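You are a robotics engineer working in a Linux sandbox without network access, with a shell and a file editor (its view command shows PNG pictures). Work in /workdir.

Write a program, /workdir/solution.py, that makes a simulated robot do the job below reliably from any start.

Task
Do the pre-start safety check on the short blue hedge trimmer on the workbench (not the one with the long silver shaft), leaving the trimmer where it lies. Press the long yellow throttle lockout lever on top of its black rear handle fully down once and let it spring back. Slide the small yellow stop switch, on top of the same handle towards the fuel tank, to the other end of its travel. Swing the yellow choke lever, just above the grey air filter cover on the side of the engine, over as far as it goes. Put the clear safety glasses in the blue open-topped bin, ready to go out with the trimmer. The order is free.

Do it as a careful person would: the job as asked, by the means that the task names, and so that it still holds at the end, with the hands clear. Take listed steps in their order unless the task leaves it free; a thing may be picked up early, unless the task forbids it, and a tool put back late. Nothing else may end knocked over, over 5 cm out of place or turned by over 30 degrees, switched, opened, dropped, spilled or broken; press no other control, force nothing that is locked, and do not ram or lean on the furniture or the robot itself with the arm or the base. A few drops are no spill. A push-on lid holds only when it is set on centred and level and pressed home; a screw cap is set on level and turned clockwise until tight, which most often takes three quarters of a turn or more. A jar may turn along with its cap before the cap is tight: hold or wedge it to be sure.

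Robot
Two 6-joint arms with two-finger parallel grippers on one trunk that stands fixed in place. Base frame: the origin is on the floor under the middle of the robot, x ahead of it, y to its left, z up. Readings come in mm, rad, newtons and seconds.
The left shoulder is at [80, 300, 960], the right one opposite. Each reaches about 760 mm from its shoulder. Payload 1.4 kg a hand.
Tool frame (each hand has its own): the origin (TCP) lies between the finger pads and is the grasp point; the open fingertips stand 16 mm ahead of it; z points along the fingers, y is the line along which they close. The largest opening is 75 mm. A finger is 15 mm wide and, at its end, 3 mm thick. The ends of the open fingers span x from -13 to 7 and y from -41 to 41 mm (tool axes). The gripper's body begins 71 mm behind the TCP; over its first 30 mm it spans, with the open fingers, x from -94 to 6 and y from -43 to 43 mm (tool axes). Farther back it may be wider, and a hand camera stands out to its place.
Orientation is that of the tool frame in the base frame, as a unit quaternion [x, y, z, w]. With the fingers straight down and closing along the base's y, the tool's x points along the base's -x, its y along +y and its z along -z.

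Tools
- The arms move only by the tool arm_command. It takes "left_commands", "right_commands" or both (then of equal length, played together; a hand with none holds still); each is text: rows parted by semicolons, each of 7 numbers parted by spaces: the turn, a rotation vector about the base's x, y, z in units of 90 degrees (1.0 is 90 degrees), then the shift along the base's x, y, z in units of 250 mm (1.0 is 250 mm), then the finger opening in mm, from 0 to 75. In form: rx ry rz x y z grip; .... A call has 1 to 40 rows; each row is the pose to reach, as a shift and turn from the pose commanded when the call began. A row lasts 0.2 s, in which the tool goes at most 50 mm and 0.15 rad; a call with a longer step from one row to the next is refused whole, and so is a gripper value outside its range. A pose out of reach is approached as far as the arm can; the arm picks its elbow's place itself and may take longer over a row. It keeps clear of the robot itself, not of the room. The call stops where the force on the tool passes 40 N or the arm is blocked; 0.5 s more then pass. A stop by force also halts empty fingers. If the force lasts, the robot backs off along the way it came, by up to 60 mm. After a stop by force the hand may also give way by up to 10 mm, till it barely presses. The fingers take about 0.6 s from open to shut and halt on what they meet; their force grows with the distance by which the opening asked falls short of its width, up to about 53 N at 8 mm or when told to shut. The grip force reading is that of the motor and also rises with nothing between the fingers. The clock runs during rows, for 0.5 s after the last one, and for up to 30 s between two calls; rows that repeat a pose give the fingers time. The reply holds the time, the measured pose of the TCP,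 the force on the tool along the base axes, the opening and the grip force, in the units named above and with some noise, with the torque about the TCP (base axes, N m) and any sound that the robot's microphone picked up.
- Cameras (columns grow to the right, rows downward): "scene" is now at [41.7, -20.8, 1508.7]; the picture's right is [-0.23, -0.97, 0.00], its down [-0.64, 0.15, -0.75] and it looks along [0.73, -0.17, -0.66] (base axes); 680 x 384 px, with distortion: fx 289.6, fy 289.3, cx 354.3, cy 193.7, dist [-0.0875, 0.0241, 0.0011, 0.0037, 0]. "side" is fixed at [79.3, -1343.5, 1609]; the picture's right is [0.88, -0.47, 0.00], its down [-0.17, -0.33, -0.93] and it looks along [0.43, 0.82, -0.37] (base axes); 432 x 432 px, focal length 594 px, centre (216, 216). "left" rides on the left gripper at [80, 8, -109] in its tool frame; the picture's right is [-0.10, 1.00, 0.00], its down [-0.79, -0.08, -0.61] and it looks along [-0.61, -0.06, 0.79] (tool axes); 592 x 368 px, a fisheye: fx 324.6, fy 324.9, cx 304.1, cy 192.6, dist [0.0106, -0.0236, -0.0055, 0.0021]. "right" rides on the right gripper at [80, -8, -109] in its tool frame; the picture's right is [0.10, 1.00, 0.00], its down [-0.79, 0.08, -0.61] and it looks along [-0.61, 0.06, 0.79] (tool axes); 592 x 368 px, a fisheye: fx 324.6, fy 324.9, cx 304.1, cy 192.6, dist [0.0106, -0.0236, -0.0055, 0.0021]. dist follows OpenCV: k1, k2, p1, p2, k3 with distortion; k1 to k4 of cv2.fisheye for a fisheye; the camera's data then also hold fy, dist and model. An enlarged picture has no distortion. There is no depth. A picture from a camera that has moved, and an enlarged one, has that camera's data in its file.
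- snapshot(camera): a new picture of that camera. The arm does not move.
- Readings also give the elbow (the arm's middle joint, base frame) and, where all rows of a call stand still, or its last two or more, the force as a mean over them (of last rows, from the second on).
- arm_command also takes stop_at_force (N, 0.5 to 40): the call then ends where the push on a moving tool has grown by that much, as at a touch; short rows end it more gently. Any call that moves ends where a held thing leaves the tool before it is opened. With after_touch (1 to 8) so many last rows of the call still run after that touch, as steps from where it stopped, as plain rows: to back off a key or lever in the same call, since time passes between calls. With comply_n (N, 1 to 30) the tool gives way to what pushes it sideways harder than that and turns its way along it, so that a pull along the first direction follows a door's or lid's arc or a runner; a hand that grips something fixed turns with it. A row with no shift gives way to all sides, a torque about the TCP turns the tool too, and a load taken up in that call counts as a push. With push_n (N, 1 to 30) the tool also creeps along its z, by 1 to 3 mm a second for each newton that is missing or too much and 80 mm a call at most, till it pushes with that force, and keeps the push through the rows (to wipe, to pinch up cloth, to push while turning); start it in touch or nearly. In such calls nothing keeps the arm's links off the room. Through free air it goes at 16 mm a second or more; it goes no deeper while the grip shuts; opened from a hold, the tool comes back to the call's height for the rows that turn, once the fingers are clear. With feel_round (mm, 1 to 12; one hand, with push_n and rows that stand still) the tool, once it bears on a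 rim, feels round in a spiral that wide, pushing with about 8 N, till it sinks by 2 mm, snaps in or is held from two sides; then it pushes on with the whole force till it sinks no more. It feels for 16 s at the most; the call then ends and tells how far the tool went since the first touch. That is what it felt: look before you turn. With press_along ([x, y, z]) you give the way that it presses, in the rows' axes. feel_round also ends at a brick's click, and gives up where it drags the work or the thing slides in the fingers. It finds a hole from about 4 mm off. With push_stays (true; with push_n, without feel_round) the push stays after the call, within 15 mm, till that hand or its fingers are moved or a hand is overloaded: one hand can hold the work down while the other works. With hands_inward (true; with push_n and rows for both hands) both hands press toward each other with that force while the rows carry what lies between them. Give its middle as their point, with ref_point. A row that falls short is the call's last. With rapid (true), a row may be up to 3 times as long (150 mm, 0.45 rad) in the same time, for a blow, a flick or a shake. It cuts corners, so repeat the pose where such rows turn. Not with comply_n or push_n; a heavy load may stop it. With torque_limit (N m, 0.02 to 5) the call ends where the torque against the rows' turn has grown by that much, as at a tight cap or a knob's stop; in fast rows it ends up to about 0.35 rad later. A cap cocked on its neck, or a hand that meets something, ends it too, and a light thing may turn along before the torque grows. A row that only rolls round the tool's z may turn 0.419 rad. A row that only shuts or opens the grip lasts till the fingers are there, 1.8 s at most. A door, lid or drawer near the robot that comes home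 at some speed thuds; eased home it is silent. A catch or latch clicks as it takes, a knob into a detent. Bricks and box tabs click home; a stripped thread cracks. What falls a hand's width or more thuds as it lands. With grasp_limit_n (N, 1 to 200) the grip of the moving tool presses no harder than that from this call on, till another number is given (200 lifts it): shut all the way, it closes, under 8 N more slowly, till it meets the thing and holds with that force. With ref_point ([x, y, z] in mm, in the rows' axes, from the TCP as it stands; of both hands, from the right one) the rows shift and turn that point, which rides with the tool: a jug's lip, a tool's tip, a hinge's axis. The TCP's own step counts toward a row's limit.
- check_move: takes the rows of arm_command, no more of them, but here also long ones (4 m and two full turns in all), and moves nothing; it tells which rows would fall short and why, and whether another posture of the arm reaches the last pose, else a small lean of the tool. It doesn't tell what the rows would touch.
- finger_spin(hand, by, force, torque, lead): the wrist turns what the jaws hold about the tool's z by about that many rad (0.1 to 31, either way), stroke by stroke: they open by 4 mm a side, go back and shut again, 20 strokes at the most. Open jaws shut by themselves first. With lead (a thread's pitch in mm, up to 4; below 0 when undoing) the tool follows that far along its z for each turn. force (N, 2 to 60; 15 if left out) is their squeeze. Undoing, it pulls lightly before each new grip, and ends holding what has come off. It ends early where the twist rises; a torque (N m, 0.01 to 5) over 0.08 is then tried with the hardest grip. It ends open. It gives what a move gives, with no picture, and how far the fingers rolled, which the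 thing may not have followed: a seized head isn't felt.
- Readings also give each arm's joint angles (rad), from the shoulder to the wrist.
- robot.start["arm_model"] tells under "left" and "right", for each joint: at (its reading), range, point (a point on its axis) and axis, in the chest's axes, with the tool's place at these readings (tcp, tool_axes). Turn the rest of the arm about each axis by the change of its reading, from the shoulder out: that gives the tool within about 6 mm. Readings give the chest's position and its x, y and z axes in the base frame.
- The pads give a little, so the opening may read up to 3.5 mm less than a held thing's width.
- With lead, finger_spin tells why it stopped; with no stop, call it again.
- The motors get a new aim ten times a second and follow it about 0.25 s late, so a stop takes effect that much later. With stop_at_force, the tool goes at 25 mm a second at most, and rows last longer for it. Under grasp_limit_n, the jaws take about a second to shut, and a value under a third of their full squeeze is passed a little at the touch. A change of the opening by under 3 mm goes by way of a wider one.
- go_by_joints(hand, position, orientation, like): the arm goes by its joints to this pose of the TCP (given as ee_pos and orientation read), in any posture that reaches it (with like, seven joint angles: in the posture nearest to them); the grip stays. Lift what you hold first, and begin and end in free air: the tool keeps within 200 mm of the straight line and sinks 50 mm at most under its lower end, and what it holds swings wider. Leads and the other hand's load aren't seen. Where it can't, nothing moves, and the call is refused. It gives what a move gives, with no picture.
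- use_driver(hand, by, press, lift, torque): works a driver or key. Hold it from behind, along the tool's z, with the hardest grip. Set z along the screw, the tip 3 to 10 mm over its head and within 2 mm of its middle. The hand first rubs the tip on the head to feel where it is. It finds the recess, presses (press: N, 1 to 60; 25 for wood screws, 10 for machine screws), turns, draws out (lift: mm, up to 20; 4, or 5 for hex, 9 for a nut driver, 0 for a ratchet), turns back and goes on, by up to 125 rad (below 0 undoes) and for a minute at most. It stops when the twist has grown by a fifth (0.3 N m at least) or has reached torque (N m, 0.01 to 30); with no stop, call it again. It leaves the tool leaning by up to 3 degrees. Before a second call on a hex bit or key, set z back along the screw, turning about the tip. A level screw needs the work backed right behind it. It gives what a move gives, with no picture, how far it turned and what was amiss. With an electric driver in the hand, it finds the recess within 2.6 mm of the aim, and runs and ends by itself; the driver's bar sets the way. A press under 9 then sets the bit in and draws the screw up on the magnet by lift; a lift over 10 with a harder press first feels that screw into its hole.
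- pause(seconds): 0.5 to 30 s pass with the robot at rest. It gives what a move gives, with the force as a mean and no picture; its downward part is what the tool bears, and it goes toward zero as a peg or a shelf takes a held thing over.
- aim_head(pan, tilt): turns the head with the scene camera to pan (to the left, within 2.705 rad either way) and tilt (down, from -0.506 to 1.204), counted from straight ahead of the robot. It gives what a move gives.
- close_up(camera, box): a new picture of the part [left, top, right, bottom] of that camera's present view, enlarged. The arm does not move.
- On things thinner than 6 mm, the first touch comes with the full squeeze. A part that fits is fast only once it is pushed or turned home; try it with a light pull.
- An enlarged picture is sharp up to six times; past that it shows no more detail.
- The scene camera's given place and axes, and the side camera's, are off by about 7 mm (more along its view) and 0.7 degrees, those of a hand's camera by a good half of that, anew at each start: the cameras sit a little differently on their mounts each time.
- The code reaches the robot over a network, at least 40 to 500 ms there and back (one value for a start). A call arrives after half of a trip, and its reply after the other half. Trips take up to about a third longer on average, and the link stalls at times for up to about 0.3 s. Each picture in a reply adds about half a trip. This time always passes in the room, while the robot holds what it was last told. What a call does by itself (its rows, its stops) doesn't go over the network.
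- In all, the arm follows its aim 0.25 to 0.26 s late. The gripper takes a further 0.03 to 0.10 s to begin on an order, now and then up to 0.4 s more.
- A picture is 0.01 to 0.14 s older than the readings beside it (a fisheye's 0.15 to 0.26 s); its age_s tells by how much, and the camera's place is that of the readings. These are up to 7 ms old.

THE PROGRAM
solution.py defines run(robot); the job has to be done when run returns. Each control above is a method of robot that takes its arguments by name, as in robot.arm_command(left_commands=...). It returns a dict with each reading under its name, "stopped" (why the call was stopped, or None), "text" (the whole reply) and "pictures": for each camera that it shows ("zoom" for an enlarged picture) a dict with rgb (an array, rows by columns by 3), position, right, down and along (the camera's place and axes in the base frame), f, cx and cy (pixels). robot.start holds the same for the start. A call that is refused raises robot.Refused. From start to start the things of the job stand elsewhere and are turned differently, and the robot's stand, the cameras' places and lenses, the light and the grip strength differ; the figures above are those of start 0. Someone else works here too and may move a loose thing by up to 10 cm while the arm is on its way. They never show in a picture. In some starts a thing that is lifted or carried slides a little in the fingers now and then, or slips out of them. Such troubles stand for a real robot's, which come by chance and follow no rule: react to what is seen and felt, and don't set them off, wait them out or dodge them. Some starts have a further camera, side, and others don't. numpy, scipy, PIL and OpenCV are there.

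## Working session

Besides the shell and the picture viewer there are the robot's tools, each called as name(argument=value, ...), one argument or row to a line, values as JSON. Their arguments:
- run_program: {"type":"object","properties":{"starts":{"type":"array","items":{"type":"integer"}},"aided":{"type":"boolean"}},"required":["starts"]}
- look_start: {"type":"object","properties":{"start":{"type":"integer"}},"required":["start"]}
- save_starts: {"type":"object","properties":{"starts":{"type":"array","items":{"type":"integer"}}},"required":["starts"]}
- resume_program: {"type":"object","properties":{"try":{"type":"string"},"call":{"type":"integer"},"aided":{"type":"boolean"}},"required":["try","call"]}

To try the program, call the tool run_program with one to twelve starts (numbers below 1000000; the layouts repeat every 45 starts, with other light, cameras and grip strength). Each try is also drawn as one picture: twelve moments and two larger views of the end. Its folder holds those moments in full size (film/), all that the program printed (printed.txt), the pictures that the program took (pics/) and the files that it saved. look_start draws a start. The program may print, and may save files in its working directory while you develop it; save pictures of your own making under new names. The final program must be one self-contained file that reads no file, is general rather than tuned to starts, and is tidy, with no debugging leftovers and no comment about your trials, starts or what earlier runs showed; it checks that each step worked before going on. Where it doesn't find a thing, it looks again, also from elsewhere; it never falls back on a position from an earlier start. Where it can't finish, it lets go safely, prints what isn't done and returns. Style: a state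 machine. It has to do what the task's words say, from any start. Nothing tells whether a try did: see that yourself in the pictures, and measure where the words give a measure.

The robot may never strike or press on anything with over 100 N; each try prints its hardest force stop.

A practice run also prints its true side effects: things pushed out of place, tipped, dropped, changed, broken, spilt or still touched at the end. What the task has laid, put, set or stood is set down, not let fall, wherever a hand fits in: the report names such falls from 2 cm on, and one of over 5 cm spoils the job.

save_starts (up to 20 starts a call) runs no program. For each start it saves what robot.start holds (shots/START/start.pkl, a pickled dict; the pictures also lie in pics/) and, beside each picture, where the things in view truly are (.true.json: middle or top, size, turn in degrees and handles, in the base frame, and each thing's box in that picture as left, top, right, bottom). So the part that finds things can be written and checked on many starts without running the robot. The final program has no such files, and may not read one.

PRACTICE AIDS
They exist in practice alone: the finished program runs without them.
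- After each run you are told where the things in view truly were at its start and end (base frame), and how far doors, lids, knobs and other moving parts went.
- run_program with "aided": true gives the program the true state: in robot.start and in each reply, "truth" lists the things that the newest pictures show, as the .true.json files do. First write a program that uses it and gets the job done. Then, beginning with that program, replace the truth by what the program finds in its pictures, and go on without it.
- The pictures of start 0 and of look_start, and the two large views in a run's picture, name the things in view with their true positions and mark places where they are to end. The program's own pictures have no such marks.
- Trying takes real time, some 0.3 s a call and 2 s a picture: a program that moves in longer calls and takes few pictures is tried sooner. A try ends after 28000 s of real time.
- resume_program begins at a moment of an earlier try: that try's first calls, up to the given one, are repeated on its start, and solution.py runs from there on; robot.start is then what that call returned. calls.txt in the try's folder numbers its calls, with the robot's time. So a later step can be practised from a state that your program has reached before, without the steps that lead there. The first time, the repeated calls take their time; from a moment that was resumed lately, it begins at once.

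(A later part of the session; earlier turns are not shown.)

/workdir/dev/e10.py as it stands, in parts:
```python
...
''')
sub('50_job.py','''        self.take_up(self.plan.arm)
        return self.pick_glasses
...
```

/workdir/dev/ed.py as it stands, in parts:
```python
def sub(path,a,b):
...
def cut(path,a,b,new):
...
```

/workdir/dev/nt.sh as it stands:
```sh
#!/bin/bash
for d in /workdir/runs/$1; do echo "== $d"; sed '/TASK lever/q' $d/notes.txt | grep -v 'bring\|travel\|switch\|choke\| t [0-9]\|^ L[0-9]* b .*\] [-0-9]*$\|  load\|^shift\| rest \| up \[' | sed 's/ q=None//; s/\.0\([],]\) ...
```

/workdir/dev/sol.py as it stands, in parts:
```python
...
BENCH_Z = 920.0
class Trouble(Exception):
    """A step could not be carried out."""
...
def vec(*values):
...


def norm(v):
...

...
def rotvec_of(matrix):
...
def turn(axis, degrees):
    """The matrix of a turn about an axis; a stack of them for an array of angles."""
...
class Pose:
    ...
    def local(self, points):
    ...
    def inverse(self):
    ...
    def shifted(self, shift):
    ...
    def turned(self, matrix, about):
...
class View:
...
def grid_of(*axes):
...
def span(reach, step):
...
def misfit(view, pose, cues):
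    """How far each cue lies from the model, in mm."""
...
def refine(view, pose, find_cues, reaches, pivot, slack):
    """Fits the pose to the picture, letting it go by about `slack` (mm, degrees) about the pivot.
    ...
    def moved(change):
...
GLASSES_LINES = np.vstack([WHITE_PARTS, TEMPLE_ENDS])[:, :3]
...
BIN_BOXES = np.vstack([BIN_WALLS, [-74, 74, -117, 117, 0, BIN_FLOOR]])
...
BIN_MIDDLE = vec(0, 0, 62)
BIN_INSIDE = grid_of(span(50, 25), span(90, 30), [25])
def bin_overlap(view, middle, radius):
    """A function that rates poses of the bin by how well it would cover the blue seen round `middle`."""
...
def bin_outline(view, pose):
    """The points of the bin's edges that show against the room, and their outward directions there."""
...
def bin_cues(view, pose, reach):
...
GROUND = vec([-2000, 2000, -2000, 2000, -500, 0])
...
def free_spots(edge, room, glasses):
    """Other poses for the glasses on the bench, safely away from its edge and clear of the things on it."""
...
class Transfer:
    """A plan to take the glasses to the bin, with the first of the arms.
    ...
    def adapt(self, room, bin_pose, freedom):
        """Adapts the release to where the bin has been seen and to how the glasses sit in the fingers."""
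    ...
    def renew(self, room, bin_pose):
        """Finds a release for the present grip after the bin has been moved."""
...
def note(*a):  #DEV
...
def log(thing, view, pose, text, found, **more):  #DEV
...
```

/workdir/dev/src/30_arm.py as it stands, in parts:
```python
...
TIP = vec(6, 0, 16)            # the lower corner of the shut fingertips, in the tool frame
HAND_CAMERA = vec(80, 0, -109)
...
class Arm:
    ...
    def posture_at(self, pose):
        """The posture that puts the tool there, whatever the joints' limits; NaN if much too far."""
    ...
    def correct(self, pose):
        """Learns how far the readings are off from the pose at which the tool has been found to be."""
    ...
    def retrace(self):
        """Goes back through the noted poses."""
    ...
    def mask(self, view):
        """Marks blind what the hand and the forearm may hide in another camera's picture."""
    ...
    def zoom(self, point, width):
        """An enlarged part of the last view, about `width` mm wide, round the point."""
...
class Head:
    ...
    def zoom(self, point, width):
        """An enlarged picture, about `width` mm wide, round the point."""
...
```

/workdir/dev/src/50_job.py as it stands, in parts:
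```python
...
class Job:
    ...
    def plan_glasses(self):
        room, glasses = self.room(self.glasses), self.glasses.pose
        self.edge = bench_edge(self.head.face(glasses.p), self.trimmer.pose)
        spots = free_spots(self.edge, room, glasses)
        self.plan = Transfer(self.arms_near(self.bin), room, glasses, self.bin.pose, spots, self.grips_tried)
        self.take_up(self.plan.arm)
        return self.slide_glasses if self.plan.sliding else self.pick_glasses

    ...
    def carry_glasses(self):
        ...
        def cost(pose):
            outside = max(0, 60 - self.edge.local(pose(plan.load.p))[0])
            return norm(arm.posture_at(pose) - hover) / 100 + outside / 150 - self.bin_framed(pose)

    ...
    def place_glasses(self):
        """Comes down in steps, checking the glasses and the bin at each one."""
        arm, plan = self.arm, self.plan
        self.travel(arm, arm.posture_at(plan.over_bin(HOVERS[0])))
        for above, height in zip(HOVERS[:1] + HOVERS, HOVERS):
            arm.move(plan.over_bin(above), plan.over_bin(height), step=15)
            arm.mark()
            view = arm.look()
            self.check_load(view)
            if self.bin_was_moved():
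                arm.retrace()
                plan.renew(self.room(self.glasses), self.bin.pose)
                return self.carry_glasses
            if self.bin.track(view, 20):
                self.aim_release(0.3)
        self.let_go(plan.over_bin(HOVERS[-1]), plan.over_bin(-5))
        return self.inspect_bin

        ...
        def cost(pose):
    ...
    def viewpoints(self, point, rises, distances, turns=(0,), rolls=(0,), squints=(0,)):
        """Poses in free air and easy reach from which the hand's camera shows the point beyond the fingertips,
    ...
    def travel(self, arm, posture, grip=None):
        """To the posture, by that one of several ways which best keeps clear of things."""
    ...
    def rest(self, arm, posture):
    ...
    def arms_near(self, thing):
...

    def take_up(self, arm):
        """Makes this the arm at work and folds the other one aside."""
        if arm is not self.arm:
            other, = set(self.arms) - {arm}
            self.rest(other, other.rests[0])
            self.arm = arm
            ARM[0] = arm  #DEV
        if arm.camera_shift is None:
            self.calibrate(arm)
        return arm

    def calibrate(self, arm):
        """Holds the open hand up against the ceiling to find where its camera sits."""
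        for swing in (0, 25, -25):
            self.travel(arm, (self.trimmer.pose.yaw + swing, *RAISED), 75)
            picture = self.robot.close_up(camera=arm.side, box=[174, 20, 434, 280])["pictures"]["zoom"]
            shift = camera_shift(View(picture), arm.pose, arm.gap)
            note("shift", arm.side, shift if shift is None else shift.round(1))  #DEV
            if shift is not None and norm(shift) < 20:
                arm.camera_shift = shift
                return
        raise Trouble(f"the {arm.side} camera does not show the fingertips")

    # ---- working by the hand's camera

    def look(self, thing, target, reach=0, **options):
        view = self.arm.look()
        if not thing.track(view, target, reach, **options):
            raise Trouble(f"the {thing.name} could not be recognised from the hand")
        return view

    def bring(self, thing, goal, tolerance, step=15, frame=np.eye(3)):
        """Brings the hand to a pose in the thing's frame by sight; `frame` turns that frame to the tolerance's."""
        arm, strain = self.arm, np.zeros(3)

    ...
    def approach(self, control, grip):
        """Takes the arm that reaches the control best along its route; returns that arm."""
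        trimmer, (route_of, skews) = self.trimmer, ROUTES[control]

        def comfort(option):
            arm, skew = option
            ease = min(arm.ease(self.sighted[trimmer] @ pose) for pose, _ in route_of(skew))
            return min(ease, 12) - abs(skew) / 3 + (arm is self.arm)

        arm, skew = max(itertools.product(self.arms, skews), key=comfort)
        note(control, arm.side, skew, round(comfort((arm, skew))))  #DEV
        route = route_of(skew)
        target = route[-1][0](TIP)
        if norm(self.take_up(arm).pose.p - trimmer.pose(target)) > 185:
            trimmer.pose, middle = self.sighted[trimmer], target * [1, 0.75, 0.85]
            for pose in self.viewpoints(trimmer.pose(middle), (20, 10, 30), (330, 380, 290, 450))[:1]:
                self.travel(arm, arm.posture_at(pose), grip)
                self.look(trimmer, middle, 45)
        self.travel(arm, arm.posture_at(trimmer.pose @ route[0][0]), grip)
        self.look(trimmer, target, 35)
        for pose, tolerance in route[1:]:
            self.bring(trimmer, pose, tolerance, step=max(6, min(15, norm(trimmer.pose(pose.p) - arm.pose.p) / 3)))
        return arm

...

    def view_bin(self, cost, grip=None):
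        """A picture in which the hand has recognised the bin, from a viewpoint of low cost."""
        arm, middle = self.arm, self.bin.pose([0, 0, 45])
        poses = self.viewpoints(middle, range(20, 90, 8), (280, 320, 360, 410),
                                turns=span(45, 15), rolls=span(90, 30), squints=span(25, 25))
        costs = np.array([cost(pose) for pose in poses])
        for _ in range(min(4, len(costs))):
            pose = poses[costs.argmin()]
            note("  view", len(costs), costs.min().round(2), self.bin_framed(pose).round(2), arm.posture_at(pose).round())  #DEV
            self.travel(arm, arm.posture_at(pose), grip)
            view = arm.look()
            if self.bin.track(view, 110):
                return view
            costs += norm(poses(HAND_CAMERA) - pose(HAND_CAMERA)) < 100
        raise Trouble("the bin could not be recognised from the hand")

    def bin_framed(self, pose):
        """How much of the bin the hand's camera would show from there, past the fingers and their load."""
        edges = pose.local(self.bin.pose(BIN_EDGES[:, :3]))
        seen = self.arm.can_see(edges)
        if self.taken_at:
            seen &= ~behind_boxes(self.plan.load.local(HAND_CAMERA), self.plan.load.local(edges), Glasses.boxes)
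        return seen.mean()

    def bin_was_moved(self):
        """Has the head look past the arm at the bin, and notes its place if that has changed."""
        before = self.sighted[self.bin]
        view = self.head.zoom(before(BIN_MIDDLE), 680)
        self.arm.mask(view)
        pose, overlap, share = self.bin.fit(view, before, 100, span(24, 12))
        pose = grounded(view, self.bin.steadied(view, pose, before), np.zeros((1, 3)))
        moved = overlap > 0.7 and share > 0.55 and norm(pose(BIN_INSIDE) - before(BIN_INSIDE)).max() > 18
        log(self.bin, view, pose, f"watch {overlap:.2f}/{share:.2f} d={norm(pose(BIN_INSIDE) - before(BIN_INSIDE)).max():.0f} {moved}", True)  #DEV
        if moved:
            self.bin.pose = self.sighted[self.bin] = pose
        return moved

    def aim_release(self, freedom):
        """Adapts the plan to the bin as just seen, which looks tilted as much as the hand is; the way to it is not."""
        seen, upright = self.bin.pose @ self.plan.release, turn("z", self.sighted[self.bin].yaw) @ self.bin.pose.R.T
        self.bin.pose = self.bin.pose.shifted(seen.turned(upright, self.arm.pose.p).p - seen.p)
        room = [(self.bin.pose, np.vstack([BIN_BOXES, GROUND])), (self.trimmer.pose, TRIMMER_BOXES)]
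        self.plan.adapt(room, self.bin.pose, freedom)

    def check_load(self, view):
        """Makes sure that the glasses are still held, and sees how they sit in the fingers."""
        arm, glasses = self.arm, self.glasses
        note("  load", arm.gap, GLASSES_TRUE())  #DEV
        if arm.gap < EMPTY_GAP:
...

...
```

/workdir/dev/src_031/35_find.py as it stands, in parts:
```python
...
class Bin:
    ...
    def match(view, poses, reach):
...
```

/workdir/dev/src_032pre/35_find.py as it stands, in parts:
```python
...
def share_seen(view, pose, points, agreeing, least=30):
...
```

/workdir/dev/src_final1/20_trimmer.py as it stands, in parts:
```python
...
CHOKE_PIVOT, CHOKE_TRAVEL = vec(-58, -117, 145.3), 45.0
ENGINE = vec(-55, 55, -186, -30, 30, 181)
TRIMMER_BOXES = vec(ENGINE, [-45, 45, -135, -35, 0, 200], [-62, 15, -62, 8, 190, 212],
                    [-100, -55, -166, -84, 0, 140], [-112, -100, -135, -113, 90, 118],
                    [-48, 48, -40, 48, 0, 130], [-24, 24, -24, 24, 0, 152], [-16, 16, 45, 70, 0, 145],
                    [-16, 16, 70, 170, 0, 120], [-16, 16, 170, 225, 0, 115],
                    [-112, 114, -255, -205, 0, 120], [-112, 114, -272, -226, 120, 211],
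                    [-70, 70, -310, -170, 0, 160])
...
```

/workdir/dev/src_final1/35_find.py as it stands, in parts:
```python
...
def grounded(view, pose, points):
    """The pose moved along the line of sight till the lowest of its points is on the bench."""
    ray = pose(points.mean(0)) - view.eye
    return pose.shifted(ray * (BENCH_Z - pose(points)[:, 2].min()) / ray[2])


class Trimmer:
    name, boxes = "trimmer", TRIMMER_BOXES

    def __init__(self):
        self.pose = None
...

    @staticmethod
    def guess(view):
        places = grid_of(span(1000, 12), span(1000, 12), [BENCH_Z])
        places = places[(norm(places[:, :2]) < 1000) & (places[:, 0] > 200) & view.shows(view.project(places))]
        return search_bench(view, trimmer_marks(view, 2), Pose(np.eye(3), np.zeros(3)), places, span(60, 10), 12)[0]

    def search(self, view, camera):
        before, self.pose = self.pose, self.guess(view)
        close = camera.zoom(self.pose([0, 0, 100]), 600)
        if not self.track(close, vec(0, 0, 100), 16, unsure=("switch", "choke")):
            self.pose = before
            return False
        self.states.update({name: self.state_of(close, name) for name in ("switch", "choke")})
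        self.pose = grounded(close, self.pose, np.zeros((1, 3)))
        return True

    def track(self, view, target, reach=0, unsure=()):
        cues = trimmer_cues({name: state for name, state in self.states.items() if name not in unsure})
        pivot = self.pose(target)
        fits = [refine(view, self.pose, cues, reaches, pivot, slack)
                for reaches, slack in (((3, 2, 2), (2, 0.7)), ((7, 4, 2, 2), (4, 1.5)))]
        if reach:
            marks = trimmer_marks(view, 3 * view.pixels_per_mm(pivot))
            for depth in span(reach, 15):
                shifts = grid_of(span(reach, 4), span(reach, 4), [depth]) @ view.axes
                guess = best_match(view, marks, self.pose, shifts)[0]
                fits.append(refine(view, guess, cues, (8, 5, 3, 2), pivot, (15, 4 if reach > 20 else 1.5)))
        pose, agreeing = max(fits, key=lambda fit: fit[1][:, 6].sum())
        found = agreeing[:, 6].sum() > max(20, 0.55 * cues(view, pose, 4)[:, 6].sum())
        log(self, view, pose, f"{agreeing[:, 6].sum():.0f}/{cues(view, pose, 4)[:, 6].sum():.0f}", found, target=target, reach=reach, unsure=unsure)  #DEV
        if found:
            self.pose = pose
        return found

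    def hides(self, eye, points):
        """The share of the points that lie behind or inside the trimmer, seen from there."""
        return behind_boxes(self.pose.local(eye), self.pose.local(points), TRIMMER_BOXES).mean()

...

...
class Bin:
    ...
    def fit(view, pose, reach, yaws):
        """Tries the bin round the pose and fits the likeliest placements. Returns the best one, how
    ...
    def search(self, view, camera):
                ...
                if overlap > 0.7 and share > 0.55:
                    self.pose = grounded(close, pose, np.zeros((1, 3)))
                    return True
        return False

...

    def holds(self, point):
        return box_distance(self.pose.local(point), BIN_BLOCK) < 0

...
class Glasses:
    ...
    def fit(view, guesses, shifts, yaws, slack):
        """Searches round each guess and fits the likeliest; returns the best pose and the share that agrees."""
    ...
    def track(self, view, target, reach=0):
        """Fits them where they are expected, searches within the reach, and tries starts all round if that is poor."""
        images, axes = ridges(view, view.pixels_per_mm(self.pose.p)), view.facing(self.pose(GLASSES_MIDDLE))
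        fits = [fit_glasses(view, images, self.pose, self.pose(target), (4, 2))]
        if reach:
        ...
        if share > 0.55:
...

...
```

```bash
cd /workdir/dev; python3 - <<'EOF'
from ed import *
f='35_find.py'
sub(f,'''    return pose.shifted(ray * (BENCH_Z - pose(points)[:, 2].min()) / ray[2])
''','''    return pose.shifted(ray * (BENCH_Z - pose(points)[:, 2].min()) / ray[2])


def standing(view, pose, middle):
    """The pose set upright about the thing's middle, with its origin on the bench."""
    return grounded(view, pose.turned(turn("z", pose.yaw) @ pose.R.T, pose(middle)), np.zeros((1, 3)))
''')
sub(f,'''        self.pose = grounded(close, self.pose, np.zeros((1, 3)))
''','''        self.pose = standing(close, self.pose, TRIMMER_MIDDLE)
''')
sub(f,'''        close = camera.zoom(self.pose([0, 0, 100]), 600)
        if not self.track(close, vec(0, 0, 100), 16, unsure=("switch", "choke")):''','''        close = camera.zoom(self.pose(TRIMMER_MIDDLE), 600)
        if not self.track(close, TRIMMER_MIDDLE, 16, unsure=("switch", "choke")):''')
sub(f,'''                    self.pose = grounded(close, pose, np.zeros((1, 3)))
''','''                    self.pose = standing(close, pose, BIN_MIDDLE)
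''')
cut(f,'''    @staticmethod
    def steadied(''','''    def holds(''','''    @staticmethod
    def steadied(view, pose, before, pivot, slack):
        """A fit to a few edges can slide far. Returns the pose near the earlier one that matches the same edges
        best, and the share of them that it does match."""
        cues = bin_cues(view, pose, 3)
        cues = cues[np.abs(misfit(view, pose, cues)) < 1.5]
        near, agreeing = refine(view, before, lambda *_: cues, (40, 15, 6), pivot, slack)
        return near, len(agreeing) / max(len(cues), 1)

    def seen_again(self, view, before):
        """Its pose in a picture from the head, near an earlier one; None if it is not recognised there."""
        pose, overlap, share = self.fit(view, before, 100, span(24, 12))
        near, matched = self.steadied(view, pose, before, before(BIN_MIDDLE), (8, 1.5))
        pose = standing(view, near if matched > 0.8 else pose, BIN_MIDDLE)
        log(self, view, pose, f"watch {overlap:.2f}/{share:.2f} d={norm(pose(BIN_INSIDE) - before(BIN_INSIDE)).max():.0f}", overlap > 0.7 and share > 0.55)  #DEV
        return pose if overlap > 0.7 and share > 0.55 else None

    def track(self, view, slack):
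        """Allows for the camera being off by about `slack` (mm, degrees), not for the bin having been moved."""
        before, rate, fits = self.pose, bin_overlap(view, self.pose(BIN_MIDDLE), 230), []
        guesses = [before.shifted(shift) for shift in slack[0] * grid_of(span(3, 1), span(3, 1), span(1, 1))]
        for pose in [before, *sorted(guesses, key=rate)[-3:]]:
            for reaches in ((20, 12, 7), (10, 5, 3)):
                pose = refine(view, pose, bin_cues, reaches, view.eye, (10, 1))[0]
            pose = self.steadied(view, pose, before, view.eye, slack)[0]
            cues, change = bin_cues(view, pose, 4), pose @ before.inverse()
            share = share_seen(view, pose, bin_outline(view, pose)[0], cues[np.abs(misfit(view, pose, cues)) < 2])
            jump = vec(norm(change(view.eye) - view.eye), np.degrees(norm(rotvec_of(change.R)))) / slack
            fits.append((pose, rate(pose), share, jump @ jump))
        pose, overlap, share, jump = max(fits, key=lambda fit: fit[1] + 0.2 * fit[2] - fit[3] / 200)
        found = overlap > 0.7 and share > 0.45 and jump < 40
        log(self, view, pose, f"{overlap:.2f}/{share:.2f}/{jump:.0f}", found, reach=4 * slack[0])  #DEV
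        if found:
            self.pose = pose
        return found

''')
sub(f,'''        """Fits them where they are expected, searches within the reach, and tries starts all round if that is poor."""''',
'''        """Fits them where they are expected, searches within the reach, and tries starts all round if that is poor.

        From very near, no fit is good enough to go by; a fair one where they are expected shows that they are there."""''')
sub(f,'''            self.pose = pose
        return share > 0.55
''','''            self.pose = pose
        return share > 0.55 or (fits[0][1] > 0.3 and norm(self.pose(GLASSES_LINES) - view.eye).min() < 110)
''')
sub('20_trimmer.py','''ENGINE = vec(''','''TRIMMER_MIDDLE = vec(0, 0, 100)
ENGINE = vec(''')
f='50_job.py'
sub(f,'''        spots = free_spots(self.edge, room, glasses)
        self.plan = Transfer(self.arms_near(self.bin), room, glasses, self.bin.pose, spots, self.grips_tried)
''','''        arms, spots = self.arms_near(self.bin), free_spots(self.edge, room, glasses)
        self.take_up(arms[0])
        self.plan = Transfer(arms, room, glasses, self.bin.pose, spots, self.grips_tried)
''')
sub(f,"outside / 150 - self.bin_framed(pose)","outside / 150 - 2 * self.bin_framed(pose)")
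sub(f,'''                arm.retrace()
                plan.renew(self.room(self.glasses), self.bin.pose)
                return self.carry_glasses
            if self.bin.track(view, 20):''','''                arm.retrace()
                return self.carry_glasses
            if self.bin.track(view, (5, 0.8)):''')
cut(f,'''    def take_up(self, arm):''','''        """Holds the open hand up''','''    def take_up(self, arm):
        """Makes this the arm at work: folds the other one aside and checks its camera and its readings."""
        if arm is not self.arm:
            other, = set(self.arms) - {arm}
            self.rest(other, other.rests[0])
            self.arm = arm
            ARM[0] = arm  #DEV
            if arm.camera_shift is None:
                self.find_camera(arm)
            self.align(arm)
        return arm

    def find_camera(self, arm):
''')
sub(f,'''        raise Trouble(f"the {arm.side} camera does not show the fingertips")
''','''        raise Trouble(f"the {arm.side} camera does not show the fingertips")

    def align(self, arm):
        """Corrects the arm's readings so that its camera sees the trimmer where the head has seen it."""
        trimmer = self.trimmer
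        trimmer.pose = sighted = self.sighted[trimmer]
        middle = TRIMMER_MIDDLE + [0, np.clip(sighted.local(arm.base)[1], -100, 110), 15]
        for pose in self.viewpoints(sighted(middle), (20, 10, 30, 40), (330, 380, 290, 450))[:1]:
            self.travel(arm, arm.posture_at(pose), 50)
            self.look(trimmer, middle, 45)
            found, trimmer.pose = trimmer.pose, sighted
            arm.correct(sighted @ found.inverse() @ arm.pose)
''')
cut(f,'''        target = route[-1][0](TIP)
''','''        for pose, tolerance in route[1:]''','''        self.take_up(arm)
        self.travel(arm, arm.posture_at(trimmer.pose @ route[0][0]), grip)
        self.look(trimmer, route[-1][0](TIP), 35)
''')
cut(f,'''    def view_bin(self''','''    def bin_framed(''','''    def view_bin(self, cost, grip=None):
        """A picture in which the hand has recognised the bin, from a viewpoint of low cost."""
        arm, eyes = self.arm, []
        for _ in range(4):
            poses = self.viewpoints(self.bin.pose([0, 0, 45]), range(20, 90, 8), (280, 320, 360, 410),
                                    turns=span(45, 15), rolls=span(90, 30), squints=span(25, 25))
            pose = min(poses, key=lambda pose: cost(pose) + sum(norm(pose(HAND_CAMERA) - eye) < 100 for eye in eyes))
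            note("  view", len(poses.p), round(cost(pose), 2), self.bin_framed(pose).round(2), arm.posture_at(pose).round())  #DEV
            self.travel(arm, arm.posture_at(pose), grip)
            view = arm.look()
            if not self.bin_was_moved():
                if self.bin.track(view, (10, 1.2)):
                    return view
                eyes.append(view.eye)
        raise Trouble("the bin could not be recognised from the hand")

''')
cut(f,'''    def bin_was_moved(self''','''    def check_load(''','''    def bin_was_moved(self):
        """Has the head look past the arm at the bin; if its place has changed, notes that and plans for it."""
        before = self.sighted[self.bin]
        view = self.head.zoom(before(BIN_MIDDLE), 680)
        self.arm.mask(view)
        pose = self.bin.seen_again(view, before)
        if not pose or norm(pose(BIN_INSIDE) - before(BIN_INSIDE)).max() < 18:
            return False
        self.bin.pose = self.sighted[self.bin] = pose
        if self.taken_at:
            self.plan.renew(self.room(self.glasses), pose)
        return True

    def aim_release(self, freedom):
        """Adapts the plan to the bin as the hand has just seen it."""
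        room = [(self.bin.pose, np.vstack([BIN_BOXES, GROUND])), (self.trimmer.pose, TRIMMER_BOXES)]
        self.plan.adapt(room, self.bin.pose, freedom)

''')
EOF
./build.sh; python3 lint.py; python3 lo.py | awk '$NF<30' | head -40
```

```text
unused def run
unused attr reply 814
long lines [(815, 167), (816, 131), (992, 154), (1004, 143), (1066, 161), (1147, 143), (1283, 186), (1308, 126), (1330, 152), (1335, 188), (1414, 129), (1424, 154), (1835, 231), (1892, 130), (1981, 154), (1984, 541), (1989, 138), (1991, 143), (1992, 409), (1996, 169)]
1997 lines ['note(', 'DEV', 'DEV', 'DEV', 'note(', 'DEV', 'note(', 'DEV', 'truth', 'truth', 'DEV', 'truth', 'truth', 'DEV', 'log(', 'DEV', 'note(', 'DEV', 'note(', 'DEV', 'log(', 'DEV', 'log(', 'DEV', 'log(', 'DEV', 'note(', 'DEV', 'log(', 'DEV', 'log(', 'DEV', 'log(', 'DEV', 'log(', 'DEV', 'note(', 'DEV', 'note(', 'DEV', 'note(', 'DEV', 'note(', 'DEV', 'note(', 'DEV', 'note(', 'DEV', 'note(', 'DEV', 'note(', 'DEV', 'note(', 'DEV', 'note(', 'DEV', 'note(', 'DEV', 'note(', 'DEV', 'note(', 'DEV', 'note(', 'DEV', 'note(', 'DEV', 'note(', 'DEV', 'note(', 'DEV', 'DEV', 'note(', 'DEV', 'DEV', 'note(', 'DEV', 'note(', 'DEV', 'note(', 'DEV', 'note(', 'DEV', 'note(', 'DEV', 'note(', 'note(', 'DEV', 'note(', 'DEV', 'pickle', 'DEV', 'DEV', 'note(', 'DEV', 'DEV', 'DEV', 'open(', 'DEV', 'DEV', 'truth', 'DEV', 'DEV', 'DEV', 'DEV', 'log(', 'DEV', 'DEV', 'DEV', 'DEV', 'DEV', 'DEV', 'note(', 'DEV', 'truth', 'truth', 'DEV', 'DEV', 'open(', 'pickle', 'DEV', 'DEV', 'truth', 'DEV']
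030_start53 20 0 near 0.34 shown 0.73 dist 84 tipz 22 moved -1
030_start54 18 0 near 0.38 shown 0.73 dist 82 tipz 22 moved -1
031_start57 10 0 near 0.44 shown 0.66 dist 84 tipz 18 moved -1
031_start58 19 0 near 0.30 shown 0.85 dist 109 tipz 19 moved 29
031_start58 24 24 near 0.23 shown 0.81 dist 166 tipz 75 moved 0
031_start64 22 0 near 0.55 shown 0.55 dist 111 tipz 21 moved -1
031_start71 8 0 near 0.39 shown 0.58 dist 94 tipz 18 moved -1
031_start71 14 0 near 0.38 shown 0.41 dist 93 tipz 4 moved -1
031_start71 17 0 near 0.24 shown 0.41 dist 94 tipz 4 moved -1
032_start126 5 0 near 0.29 shown 0.78 dist 119 tipz 40 moved 0
032_start126 11 0 near 0.25 shown 0.82 dist 127 tipz 54 moved 1
032_start126 17 0 near 0.54 shown 0.81 dist 108 tipz 44 moved 1
032_start134 5 0 near 0.78 shown 0.88 dist 101 tipz 41 moved 0
033_start126 13 12 near 0.55 shown 0.63 dist 88 tipz 20 moved 1
033_start134 13 12 near 0.88 shown 0.88 dist 103 tipz 38 moved 22
033_start134 19 12 near 0.82 shown 0.89 dist 101 tipz 41 moved 0
036_start134 27 0 near 0.47 shown 0.81 dist 72 tipz 19 moved 0
036_start134 41 0 near 0.44 shown 0.82 dist 72 tipz 19 moved -1
048_start314 13 0 near 0.52 shown 1.00 dist 80 tipz 48 moved 0
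054_start314 25 0 near 0.37 shown 0.79 dist 67 tipz 19 moved 0
056_start298 15 0 near 0.53 shown 0.90 dist 77 tipz 17 moved 1
056_start314 15 0 near 0.37 shown 0.79 dist 66 tipz 19 moved 0
056_start314 22 0 near 0.39 shown 0.84 dist 66 tipz 22 moved 0
065_start494 17 0 near 0.35 shown 0.77 dist 65 tipz 20 moved 0
```

run_program(
  starts=[468,3],
  aided=true,
)

```text
start 468: the program ran to its end; ended at 193 s after 120 calls; force stops 0; side effects: none; picture: runs/066_start468/film.png
truly, at the start (base frame, mm): short hedge trimmer throttle lockout lever middle [627.0, 520.0, 1046.0], turned to -0.0 degrees (shut 0.0, open 9.0); short hedge trimmer stop switch middle [627.0, 461.0, 1065.0], slid to -0.0 (shut 0.0, open 11.0); short hedge trimmer choke lever middle [565.0, 249.0, 1065.0], turned to 0.0 degrees (shut 0.0, open 45.0); safety glasses middle [498.0, 70.0, 941.0], turned -90.0 degrees; parts bin middle [638.0, -194.0, 982.0], turned -146.0 degrees; short hedge trimmer filter cover knob middle [523.0, 255.0, 1023.0], turned to 0.0 degrees (shut 0.0, open 90.0); short hedge trimmer air filter cover middle [538.0, 255.0, 1024.0], turned to 0.0 degrees (shut 0.0, open 100.0); safety glasses left temple middle [529.0, 75.0, 947.0], turned to -0.0 degrees (shut 0.0, open 88.0); safety glasses right temple middle [522.0, 66.0, 947.0], turned to -0.0 degrees (shut 0.0, open 88.0); short hedge trimmer spark plug boot middle [592.0, 180.0, 1036.0], turned to -0.0 degrees (shut 0.0, open 38.0); short hedge trimmer middle [629.0, 336.0, 1024.0], turned -90.0 degrees; short hedge trimmer starter handle middle [582.0, 345.0, 1123.0], slid to -0.0 (shut 0.0, open 450.0); short hedge trimmer fuel cap middle [627.0, 380.0, 1062.0], turned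 -90.0 degrees; short hedge trimmer throttle trigger middle [627.0, 482.0, 1012.0], turned to -0.0 degrees (shut 0.0, open 22.0)
truly, at the end (base frame, mm): short hedge trimmer throttle lockout lever middle [627.0, 520.0, 1046.0], turned to -0.0 degrees (shut 0.0, open 9.0); short hedge trimmer stop switch middle [627.0, 450.0, 1067.0], slid to 11.0 (shut 0.0, open 11.0); short hedge trimmer choke lever middle [557.0, 256.0, 1065.0], turned to 45.0 degrees (shut 0.0, open 45.0); safety glasses middle [646.0, -156.0, 945.0], turned 152.0 degrees; parts bin middle [638.0, -194.0, 982.0], turned -146.0 degrees
truly, parts that move: short hedge trimmer throttle lockout lever turns from 0 (shut) to 9 (open) degrees: -0 at the start, -0 to 8.9 on the way, -0 at the end; short hedge trimmer stop switch slides from 0 (shut) to 11 (open) mm: -0 at the start, -0 to 11 on the way, 11 at the end; short hedge trimmer choke lever turns from 0 (shut) to 45 (open) degrees: 0 at the start, 0 to 45 on the way, 45 at the end; short hedge trimmer filter cover knob turns from 0 (shut) to 90 (open) degrees: 0 at the start, 0 to 0 on the way, 0 at the end; short hedge trimmer air filter cover turns from 0 (shut) to 100 (open) degrees: 0 at the start, 0 to 0 on the way, 0 at the end; safety glasses left temple turns from 0 (shut) to 88 (open) degrees: -0 at the start, -0 to 0.1 on the way, 0 at the end; safety glasses right temple turns from 0 (shut) to 88 (open) degrees: -0 at the start, -0 to 0.1 on the way, 0.1 at the end; short hedge trimmer spark plug boot turns from 0 (shut) to 38 (open) degrees: -0 at the start, -0 to -0 on the way, -0 at the end
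The whole job is done.

start 3: the program ran to its end; ended at 187 s after 125 calls; force stops 0; side effects: none; picture: runs/066_start3/film.png
truly, at the start (base frame, mm): short hedge trimmer throttle lockout lever middle [590.0, 341.0, 1046.0], turned to -0.0 degrees (shut 0.0, open 9.0); short hedge trimmer stop switch middle [590.0, 282.0, 1065.0], slid to -0.0 (shut 0.0, open 11.0); short hedge trimmer choke lever middle [528.0, 70.0, 1065.0], turned to 0.0 degrees (shut 0.0, open 45.0); safety glasses middle [431.0, -153.0, 941.0], turned 175.0 degrees; parts bin middle [494.0, -311.0, 982.0], turned -108.0 degrees; short hedge trimmer throttle trigger middle [590.0, 303.0, 1012.0], turned to -0.0 degrees (shut 0.0, open 22.0); short hedge trimmer filter cover knob middle [486.0, 76.0, 1023.0], turned to 0.0 degrees (shut 0.0, open 90.0); short hedge trimmer starter handle middle [545.0, 166.0, 1123.0], slid to -0.0 (shut 0.0, open 450.0); short hedge trimmer air filter cover middle [501.0, 76.0, 1024.0], turned to 0.0 degrees (shut 0.0, open 100.0); short hedge trimmer fuel cap middle [590.0, 201.0, 1062.0], turned -90.0 degrees; safety glasses left temple middle [433.0, -184.0, 947.0], turned to -0.0 degrees (shut 0.0, open 88.0); safety glasses right temple middle [425.0, -177.0, 947.0], turned to -0.0 degrees (shut 0.0, open 88.0); short hedge trimmer middle [592.0, 157.0, 1024.0], turned -90.0 degrees; short hedge trimmer spark plug boot middle [555.0, 1.0, 1036.0], turned to -0.0 degrees (shut 0.0, open 38.0)
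truly, at the end (base frame, mm): short hedge trimmer throttle lockout lever middle [590.0, 341.0, 1046.0], turned to -0.0 degrees (shut 0.0, open 9.0); short hedge trimmer stop switch middle [590.0, 271.0, 1067.0], slid to 11.0 (shut 0.0, open 11.0); short hedge trimmer choke lever middle [520.0, 77.0, 1065.0], turned to 45.0 degrees (shut 0.0, open 45.0); safety glasses middle [494.0, -291.0, 945.0], turned 156.0 degrees; parts bin middle [494.0, -311.0, 982.0], turned -108.0 degrees; safety glasses left temple middle [485.0, -321.0, 951.0], turned to 0.4 degrees (shut 0.0, open 88.0); safety glasses right temple middle [480.0, -312.0, 951.0], turned to 0.8 degrees (shut 0.0, open 88.0)
truly, parts that move: short hedge trimmer throttle lockout lever turns from 0 (shut) to 9 (open) degrees: -0 at the start, -0 to 9 on the way, -0 at the end; short hedge trimmer stop switch slides from 0 (shut) to 11 (open) mm: -0 at the start, -0 to 11 on the way, 11 at the end; short hedge trimmer choke lever turns from 0 (shut) to 45 (open) degrees: 0 at the start, 0 to 45 on the way, 45 at the end; short hedge trimmer throttle trigger turns from 0 (shut) to 22 (open) degrees: -0 at the start, -0 to -0 on the way, -0 at the end; short hedge trimmer filter cover knob turns from 0 (shut) to 90 (open) degrees: 0 at the start, 0 to 0 on the way, 0 at the end; short hedge trimmer starter handle slides from 0 (shut) to 450 (open) mm: -0 at the start, -0 to -0 on the way, -0 at the end; short hedge trimmer air filter cover turns from 0 (shut) to 100 (open) degrees: 0 at the start, 0 to 0 on the way, 0 at the end; safety glasses left temple turns from 0 (shut) to 88 (open) degrees: -0 at the start, -0 to 0.5 on the way, 0.4 at the end
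Trouble: the glasses could not be recognised from the hand.
The whole job is done.
```

```bash
cd /workdir/dev; ./nt.sh '066_*' 80; grep -h "correct\| t [0-9]" ../runs/066_start468/notes.txt | cut -c1-100 | head -30
```

```text
== /workdir/runs/066_start3
TASK glasses 1|edge -220.0 0.25|correct right [ 1.5 -1.2 -0.8] [11. -4. -1.]|pinch False 0 56|direct 0 1263|plan 0 0 0 x=2 dip=66 lean=0 back=-0 -> fall=0 low=2 tilt=8 roll=8 clear=16 q=[-2 26 77 53 1 21]| L5 g 0.85 j=4/1 tip=[ 21 -22 79]| L6 g 0.19 LOST j=7/1 tip=[ 6 -22 41]|TROUBLE the glasses could not be recognised from the hand|TASK glasses 2|edge -220.0 0.25|correct right [ 0.1 -0.1 -0.3] [-2. 0. -2.]|pinch False 27 6|direct 29 1095|plan 0 29 29 x=47 dip=61 lean=29 back=-12 -> fall=2 low=2 tilt=6 roll=6 clear=12 q=[1 2 111 31 -6 0]| L12 g 0.84 j=4/3 tip=[69 6 78]| L13 g 0.90 j=1/0 tip=[55 2 50]| L14 g 0.97 j=1/0 tip=[41 -5 20]|gap 4.0|way out [-30. -36. 0.] -13.0 24.0 9.0 108.0| L15 g held 0.86/0.86 j=2/3 tip=[47 -7 17]| view 410 -1.19 0.83 [ 4. -19. 102. 45. 24. -30.]| L17 b 0.92/0.95/2 j=6/2 tip=[ 90 -84 200]| L18 g held 0.83/0.83 j=2/2 tip=[47 -7 19]|re 0 f1| L19 g held 0.76/0.76 j=3/4 tip=[49 -5 20]| L21 b 0.79/0.93/2 j=4/1 tip=[-15 -95 202]|re 0 f1| L22 g held 0.83/0.83 j=3/4 tip=[52 -4 20]| L24 b 0.89/0.91/0 j=3/0 tip=[-21 -70 159]|re 0 f2| L25 g held 0.85/0.85 j=3/1 tip=[49 -6 19]| L27 b 0.90/0.83/0 j=1/0 tip=[-25 -64 117]|re 0 f1| L28 g held 0.93/0.93 j=4/0 tip=[53 -4 21]| L30 b 0.86/0.82/1 j=2/1 tip=[-28 -58 74]|re 0 f2|release [-1.3 -2.4 -6.1] 4.1 [-4.9 -0.6 0.1]|[([494 -291 950] 155 5 [923 977]) ([494 -311 982] -108 0 [920 1045])]|gap 0.0| view 690 -2.0 1.0 [ -2. -35. 113. 35. 8. 104.]| L32 b 0.95/0.76/2 j=6/2 tip=[ 8 -102 266]| pale 1269 1.0|[([494 -291 945] 156 0 [924 967]) ([494 -311 982] -108 0 [920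 1045])]|TASK lever 1|
== /workdir/runs/066_start468
TASK glasses 1|edge -156.0 0.29|correct right [-5.7 1.9 -3. ] [-20. 6. 2.]|pinch False 6 164|direct 13 173|plan 0 13 10 x=-0 dip=48 lean=10 back=-10 -> fall=3 low=2 tilt=9 roll=7 clear=11 q=[19 59 31 53 23 37]| L5 g 0.85 j=6/2 tip=[ 29 -31 83]| L6 g 0.85 j=4/1 tip=[ 10 -18 41]| L7 g 0.85 j=1/0 tip=[ 4 -19 46]| L8 g 0.80 j=1/1 tip=[ -7 -15 15]|gap 3.9|way out [ 0. -54. 0.] -11.0 27.0 22.0 31.0| L9 g held 0.75/0.75 j=4/3 tip=[ -8 -18 15]| view 581 -1.14 0.89 [ 18. 29. 48. 66. 36. -12.]| L11 b 0.98/0.85/2 j=4/1 tip=[129 -15 208]| L12 g held 0.67/0.67 j=2/1 tip=[ -8 -17 16]|re 5 f5| L13 g held 0.82/0.82 j=3/1 tip=[-10 -16 15]| L15 b 0.83/0.88/6 j=11/1 tip=[-12 -52 202]|re 4 f5| L16 g held 0.71/0.71 j=4/1 tip=[ -7 -16 12]| L18 b 0.85/0.83/1 j=4/0 tip=[-20 -53 164]|re 4 f6| L19 g held 0.70/0.70 j=3/1 tip=[-10 -16 14]| L21 b 0.93/0.87/0 j=3/0 tip=[-35 -41 122]|re 4 f5| L23 b 0.88/0.83/2 j=8/1 tip=[-32 -46 65]|re 5 f9|release [ -3.2 2.1 -18.1] 4.1 [6.2 3.1 5.1]|[([643 -153 962] 156 19 [917 1006])|gap 0.0| view 766 -1.72 0.72 [16. 16. 73. 36. 14. 88.]| L25 b 0.85/0.89/5 j=14/2 tip=[ 18 -99 211]| pale 1114 0.86|[([646 -156 945] 152 0 [924 967])|TASK lever 1|
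 L0 t 94/96 [632 372 927] -0 -0.0 -0.0 0.0
 L4 t 51/58 j=26/7 tip=[-212 -304  221] gap=50 -0.0 -0.0 0.0
correct right [-5.7  1.9 -3. ] [-20.   6.   2.]
 L26 t 109/117 j=18/4 tip=[-155  -85  190] gap=50 -0.0 -0.0 0.0 -0.0
correct left [ 3.8 -0.2 -2.2] [25. -3. -3.]
 L27 t 60/70 j=5/1 tip=[-97 144 109] gap=62 -0.0 -0.0 0.0 -0.0
 L28 t 40/43 j=3/0 tip=[-27 153 110] gap=62 -0.0 -0.0 0.0 -0.0
 L29 t 44/48 j=1/0 tip=[-26 150 110] gap=62 -0.0 -0.0 0.0 -0.0
 L30 t 32/34 j=1/1 tip=[  3 148 110] gap=62 -0.0 -0.0 0.0 -0.0
 L31 t 54/58 j=3/1 tip=[-96 147 106] gap=62 -0.0 0.0 0.0 -0.0
 L32 t 74/76 j=4/1 tip=[-65  77 163] gap=42 -0.0 0.0 0.0 -0.0
 L33 t 42/48 j=1/0 tip=[  3  72 152] gap=42 -0.0 0.0 0.0 -0.0
 L34 t 40/44 j=1/0 tip=[  3  71 137] gap=42 -0.0 0.0 0.0 -0.0
 L35 t 39/43 j=1/0 tip=[  4  73 140] gap=42 -0.0 0.0 0.0 -0.0
 L36 t 64/67 j=3/0 tip=[-61  70 167] gap=36 -0.0 11.0 0.0 -0.0
 L37 t 64/70 j=2/1 tip=[-140 -107  175] gap=75 -0.0 11.0 0.0 -0.0
 L38 t 64/70 j=2/0 tip=[ -98 -108  154] gap=75 -0.0 11.0 0.0 -0.0
 L39 t 52/58 j=1/0 tip=[ -83 -110  146] gap=75 -0.0 11.0 0.0 -0.0
 L40 t 46/51 j=0/0 tip=[ -68 -110  144] gap=75 -0.0 11.0 0.0 -0.0
 L41 t 94/96 [632 372 927] -0 -0.0 11.0 45.0
```

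```bash
cd /workdir/dev; cat plc.py; ls -la pl*.py; cat pl2.py pl4.py | head -50
```

```text
import re,sys
def rd(f):
    out={};cur=None
    for l in open(f):
        m=re.match(r'([\d,-]+) edge',l)
        if m: cur=m[1]; out[cur]=''; st=None; S=False
        if l.startswith('staged'): st=re.findall(r'fall=(-?\d+)',l)
        if l.startswith('stage '): out[cur]+='S'+l.split()[1][0]+' '; S=True
        if l.startswith('plan'):
            v=re.findall(r'(?:x|lean|fall)=(-?\d+)',l)
            out[cur]+='/'.join(l.split()[2:4])+f' x{v[0]} l{v[1]} f{st[0] if S else v[2]}'
        if 'no way' in l: out[cur]+='999/ none'
    return out
R=[rd(f) for f in sys.argv[2:]]
print(' | '.join(f"{k}: "+' > '.join(r[k] for r in R) for k in R[0] if int(re.search(r'(\d+)/',R[-1][k])[1])>int(sys.argv[1])))
-rw-r--r-- 1 agent agent 2118 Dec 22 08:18 pl0.py
-rw-r--r-- 1 agent agent  699 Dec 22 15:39 pl1.py
-rw-r--r-- 1 agent agent  881 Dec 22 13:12 pl2.py
-rw-r--r-- 1 agent agent 1301 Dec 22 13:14 pl3.py
-rw-r--r-- 1 agent agent  817 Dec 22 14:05 pl4.py
-rw-r--r-- 1 agent agent  837 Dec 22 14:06 pl5.py
-rw-r--r-- 1 agent agent  708 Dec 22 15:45 plc.py
-rw-r--r-- 1 agent agent  731 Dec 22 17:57 pld.py
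from pl0 import tr,Rb,tp,time,sys
from sol import *
np.set_printoptions(linewidth=200,suppress=True)
H,c=pinches()
for s in map(int,sys.argv[1:]):
    T=tr.truth(s); r=Rb(); r.start=tr.start(s); o,R,yaw=tr.frame(T); P=Pose(R,o); G=tp(T['safety glasses']); B=tp(T['parts bin']); arm=Arm(r,'right')
    room=[BENCH,(P,TRIMMER_BOXES),(B,BIN_BOXES)]; C=pinch_costs(arm,room,G); print(s,np.isfinite(C).sum(),(C<60).sum())
    for k in np.argsort(C.ravel())[:8]:
        i,j=divmod(k,5); h=H[i,j]; p=G@h; way=[p.backed(d) for d in (0,30,70)]
        print('  ',round(C[i,j]),round(c[i,j]),h.p.round(),'flip',i//14%2,'dip',30+6*(i%14),'lean',[0,-10,10,-20,20][j],'q',arm.posture_at(p).round(),'ease',[round(arm.ease(w)) for w in way],'gap',[round(min(clearance([it],*arm.spheres(w,22)) for w in way)) for it in room],'seen',round(arm.can_see(h.backed(30).local(GLASSES_LINES)).mean(),2))
from pl0 import tr,Rb,tp,time,sys
from sol import *
for s in map(int,sys.argv[1:]):
    T=tr.truth(s); r=Rb(); r.start=tr.start(s); o,R,yaw=tr.frame(T); P=Pose(R,o); G=tp(T['safety glasses']); B=tp(T['parts bin'])
    arm=Arm(r,'right'); room=[BENCH,(P,TRIMMER_BOXES),(B,BIN_BOXES)]; t0=time.time()
    c=pinch_costs(arm,room,G); t1=time.time(); H=pinches()[0]
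    print(s,'pinch time',round(t1-t0,2),'n<60',(c.min(1)<60).sum())
    for i in np.argsort(c.min(1))[:8]:
        j=c[i].argmin(); h=H[i,j]; load=H[i,0].inverse(); print('  ',round(c[i,j]),'x',round(h.p[0]),'dip',round(np.degrees(np.arcsin(-load.R[2,2]))),'fwd',round(load(GLASSES_MIDDLE)[0]),'lean',j,arm.posture_at(G@h).round())
    plan_transfer(arm,room,G,B,np.random.default_rng(0))
print(T['safety glasses']); print(T['safety glasses left temple'])
```

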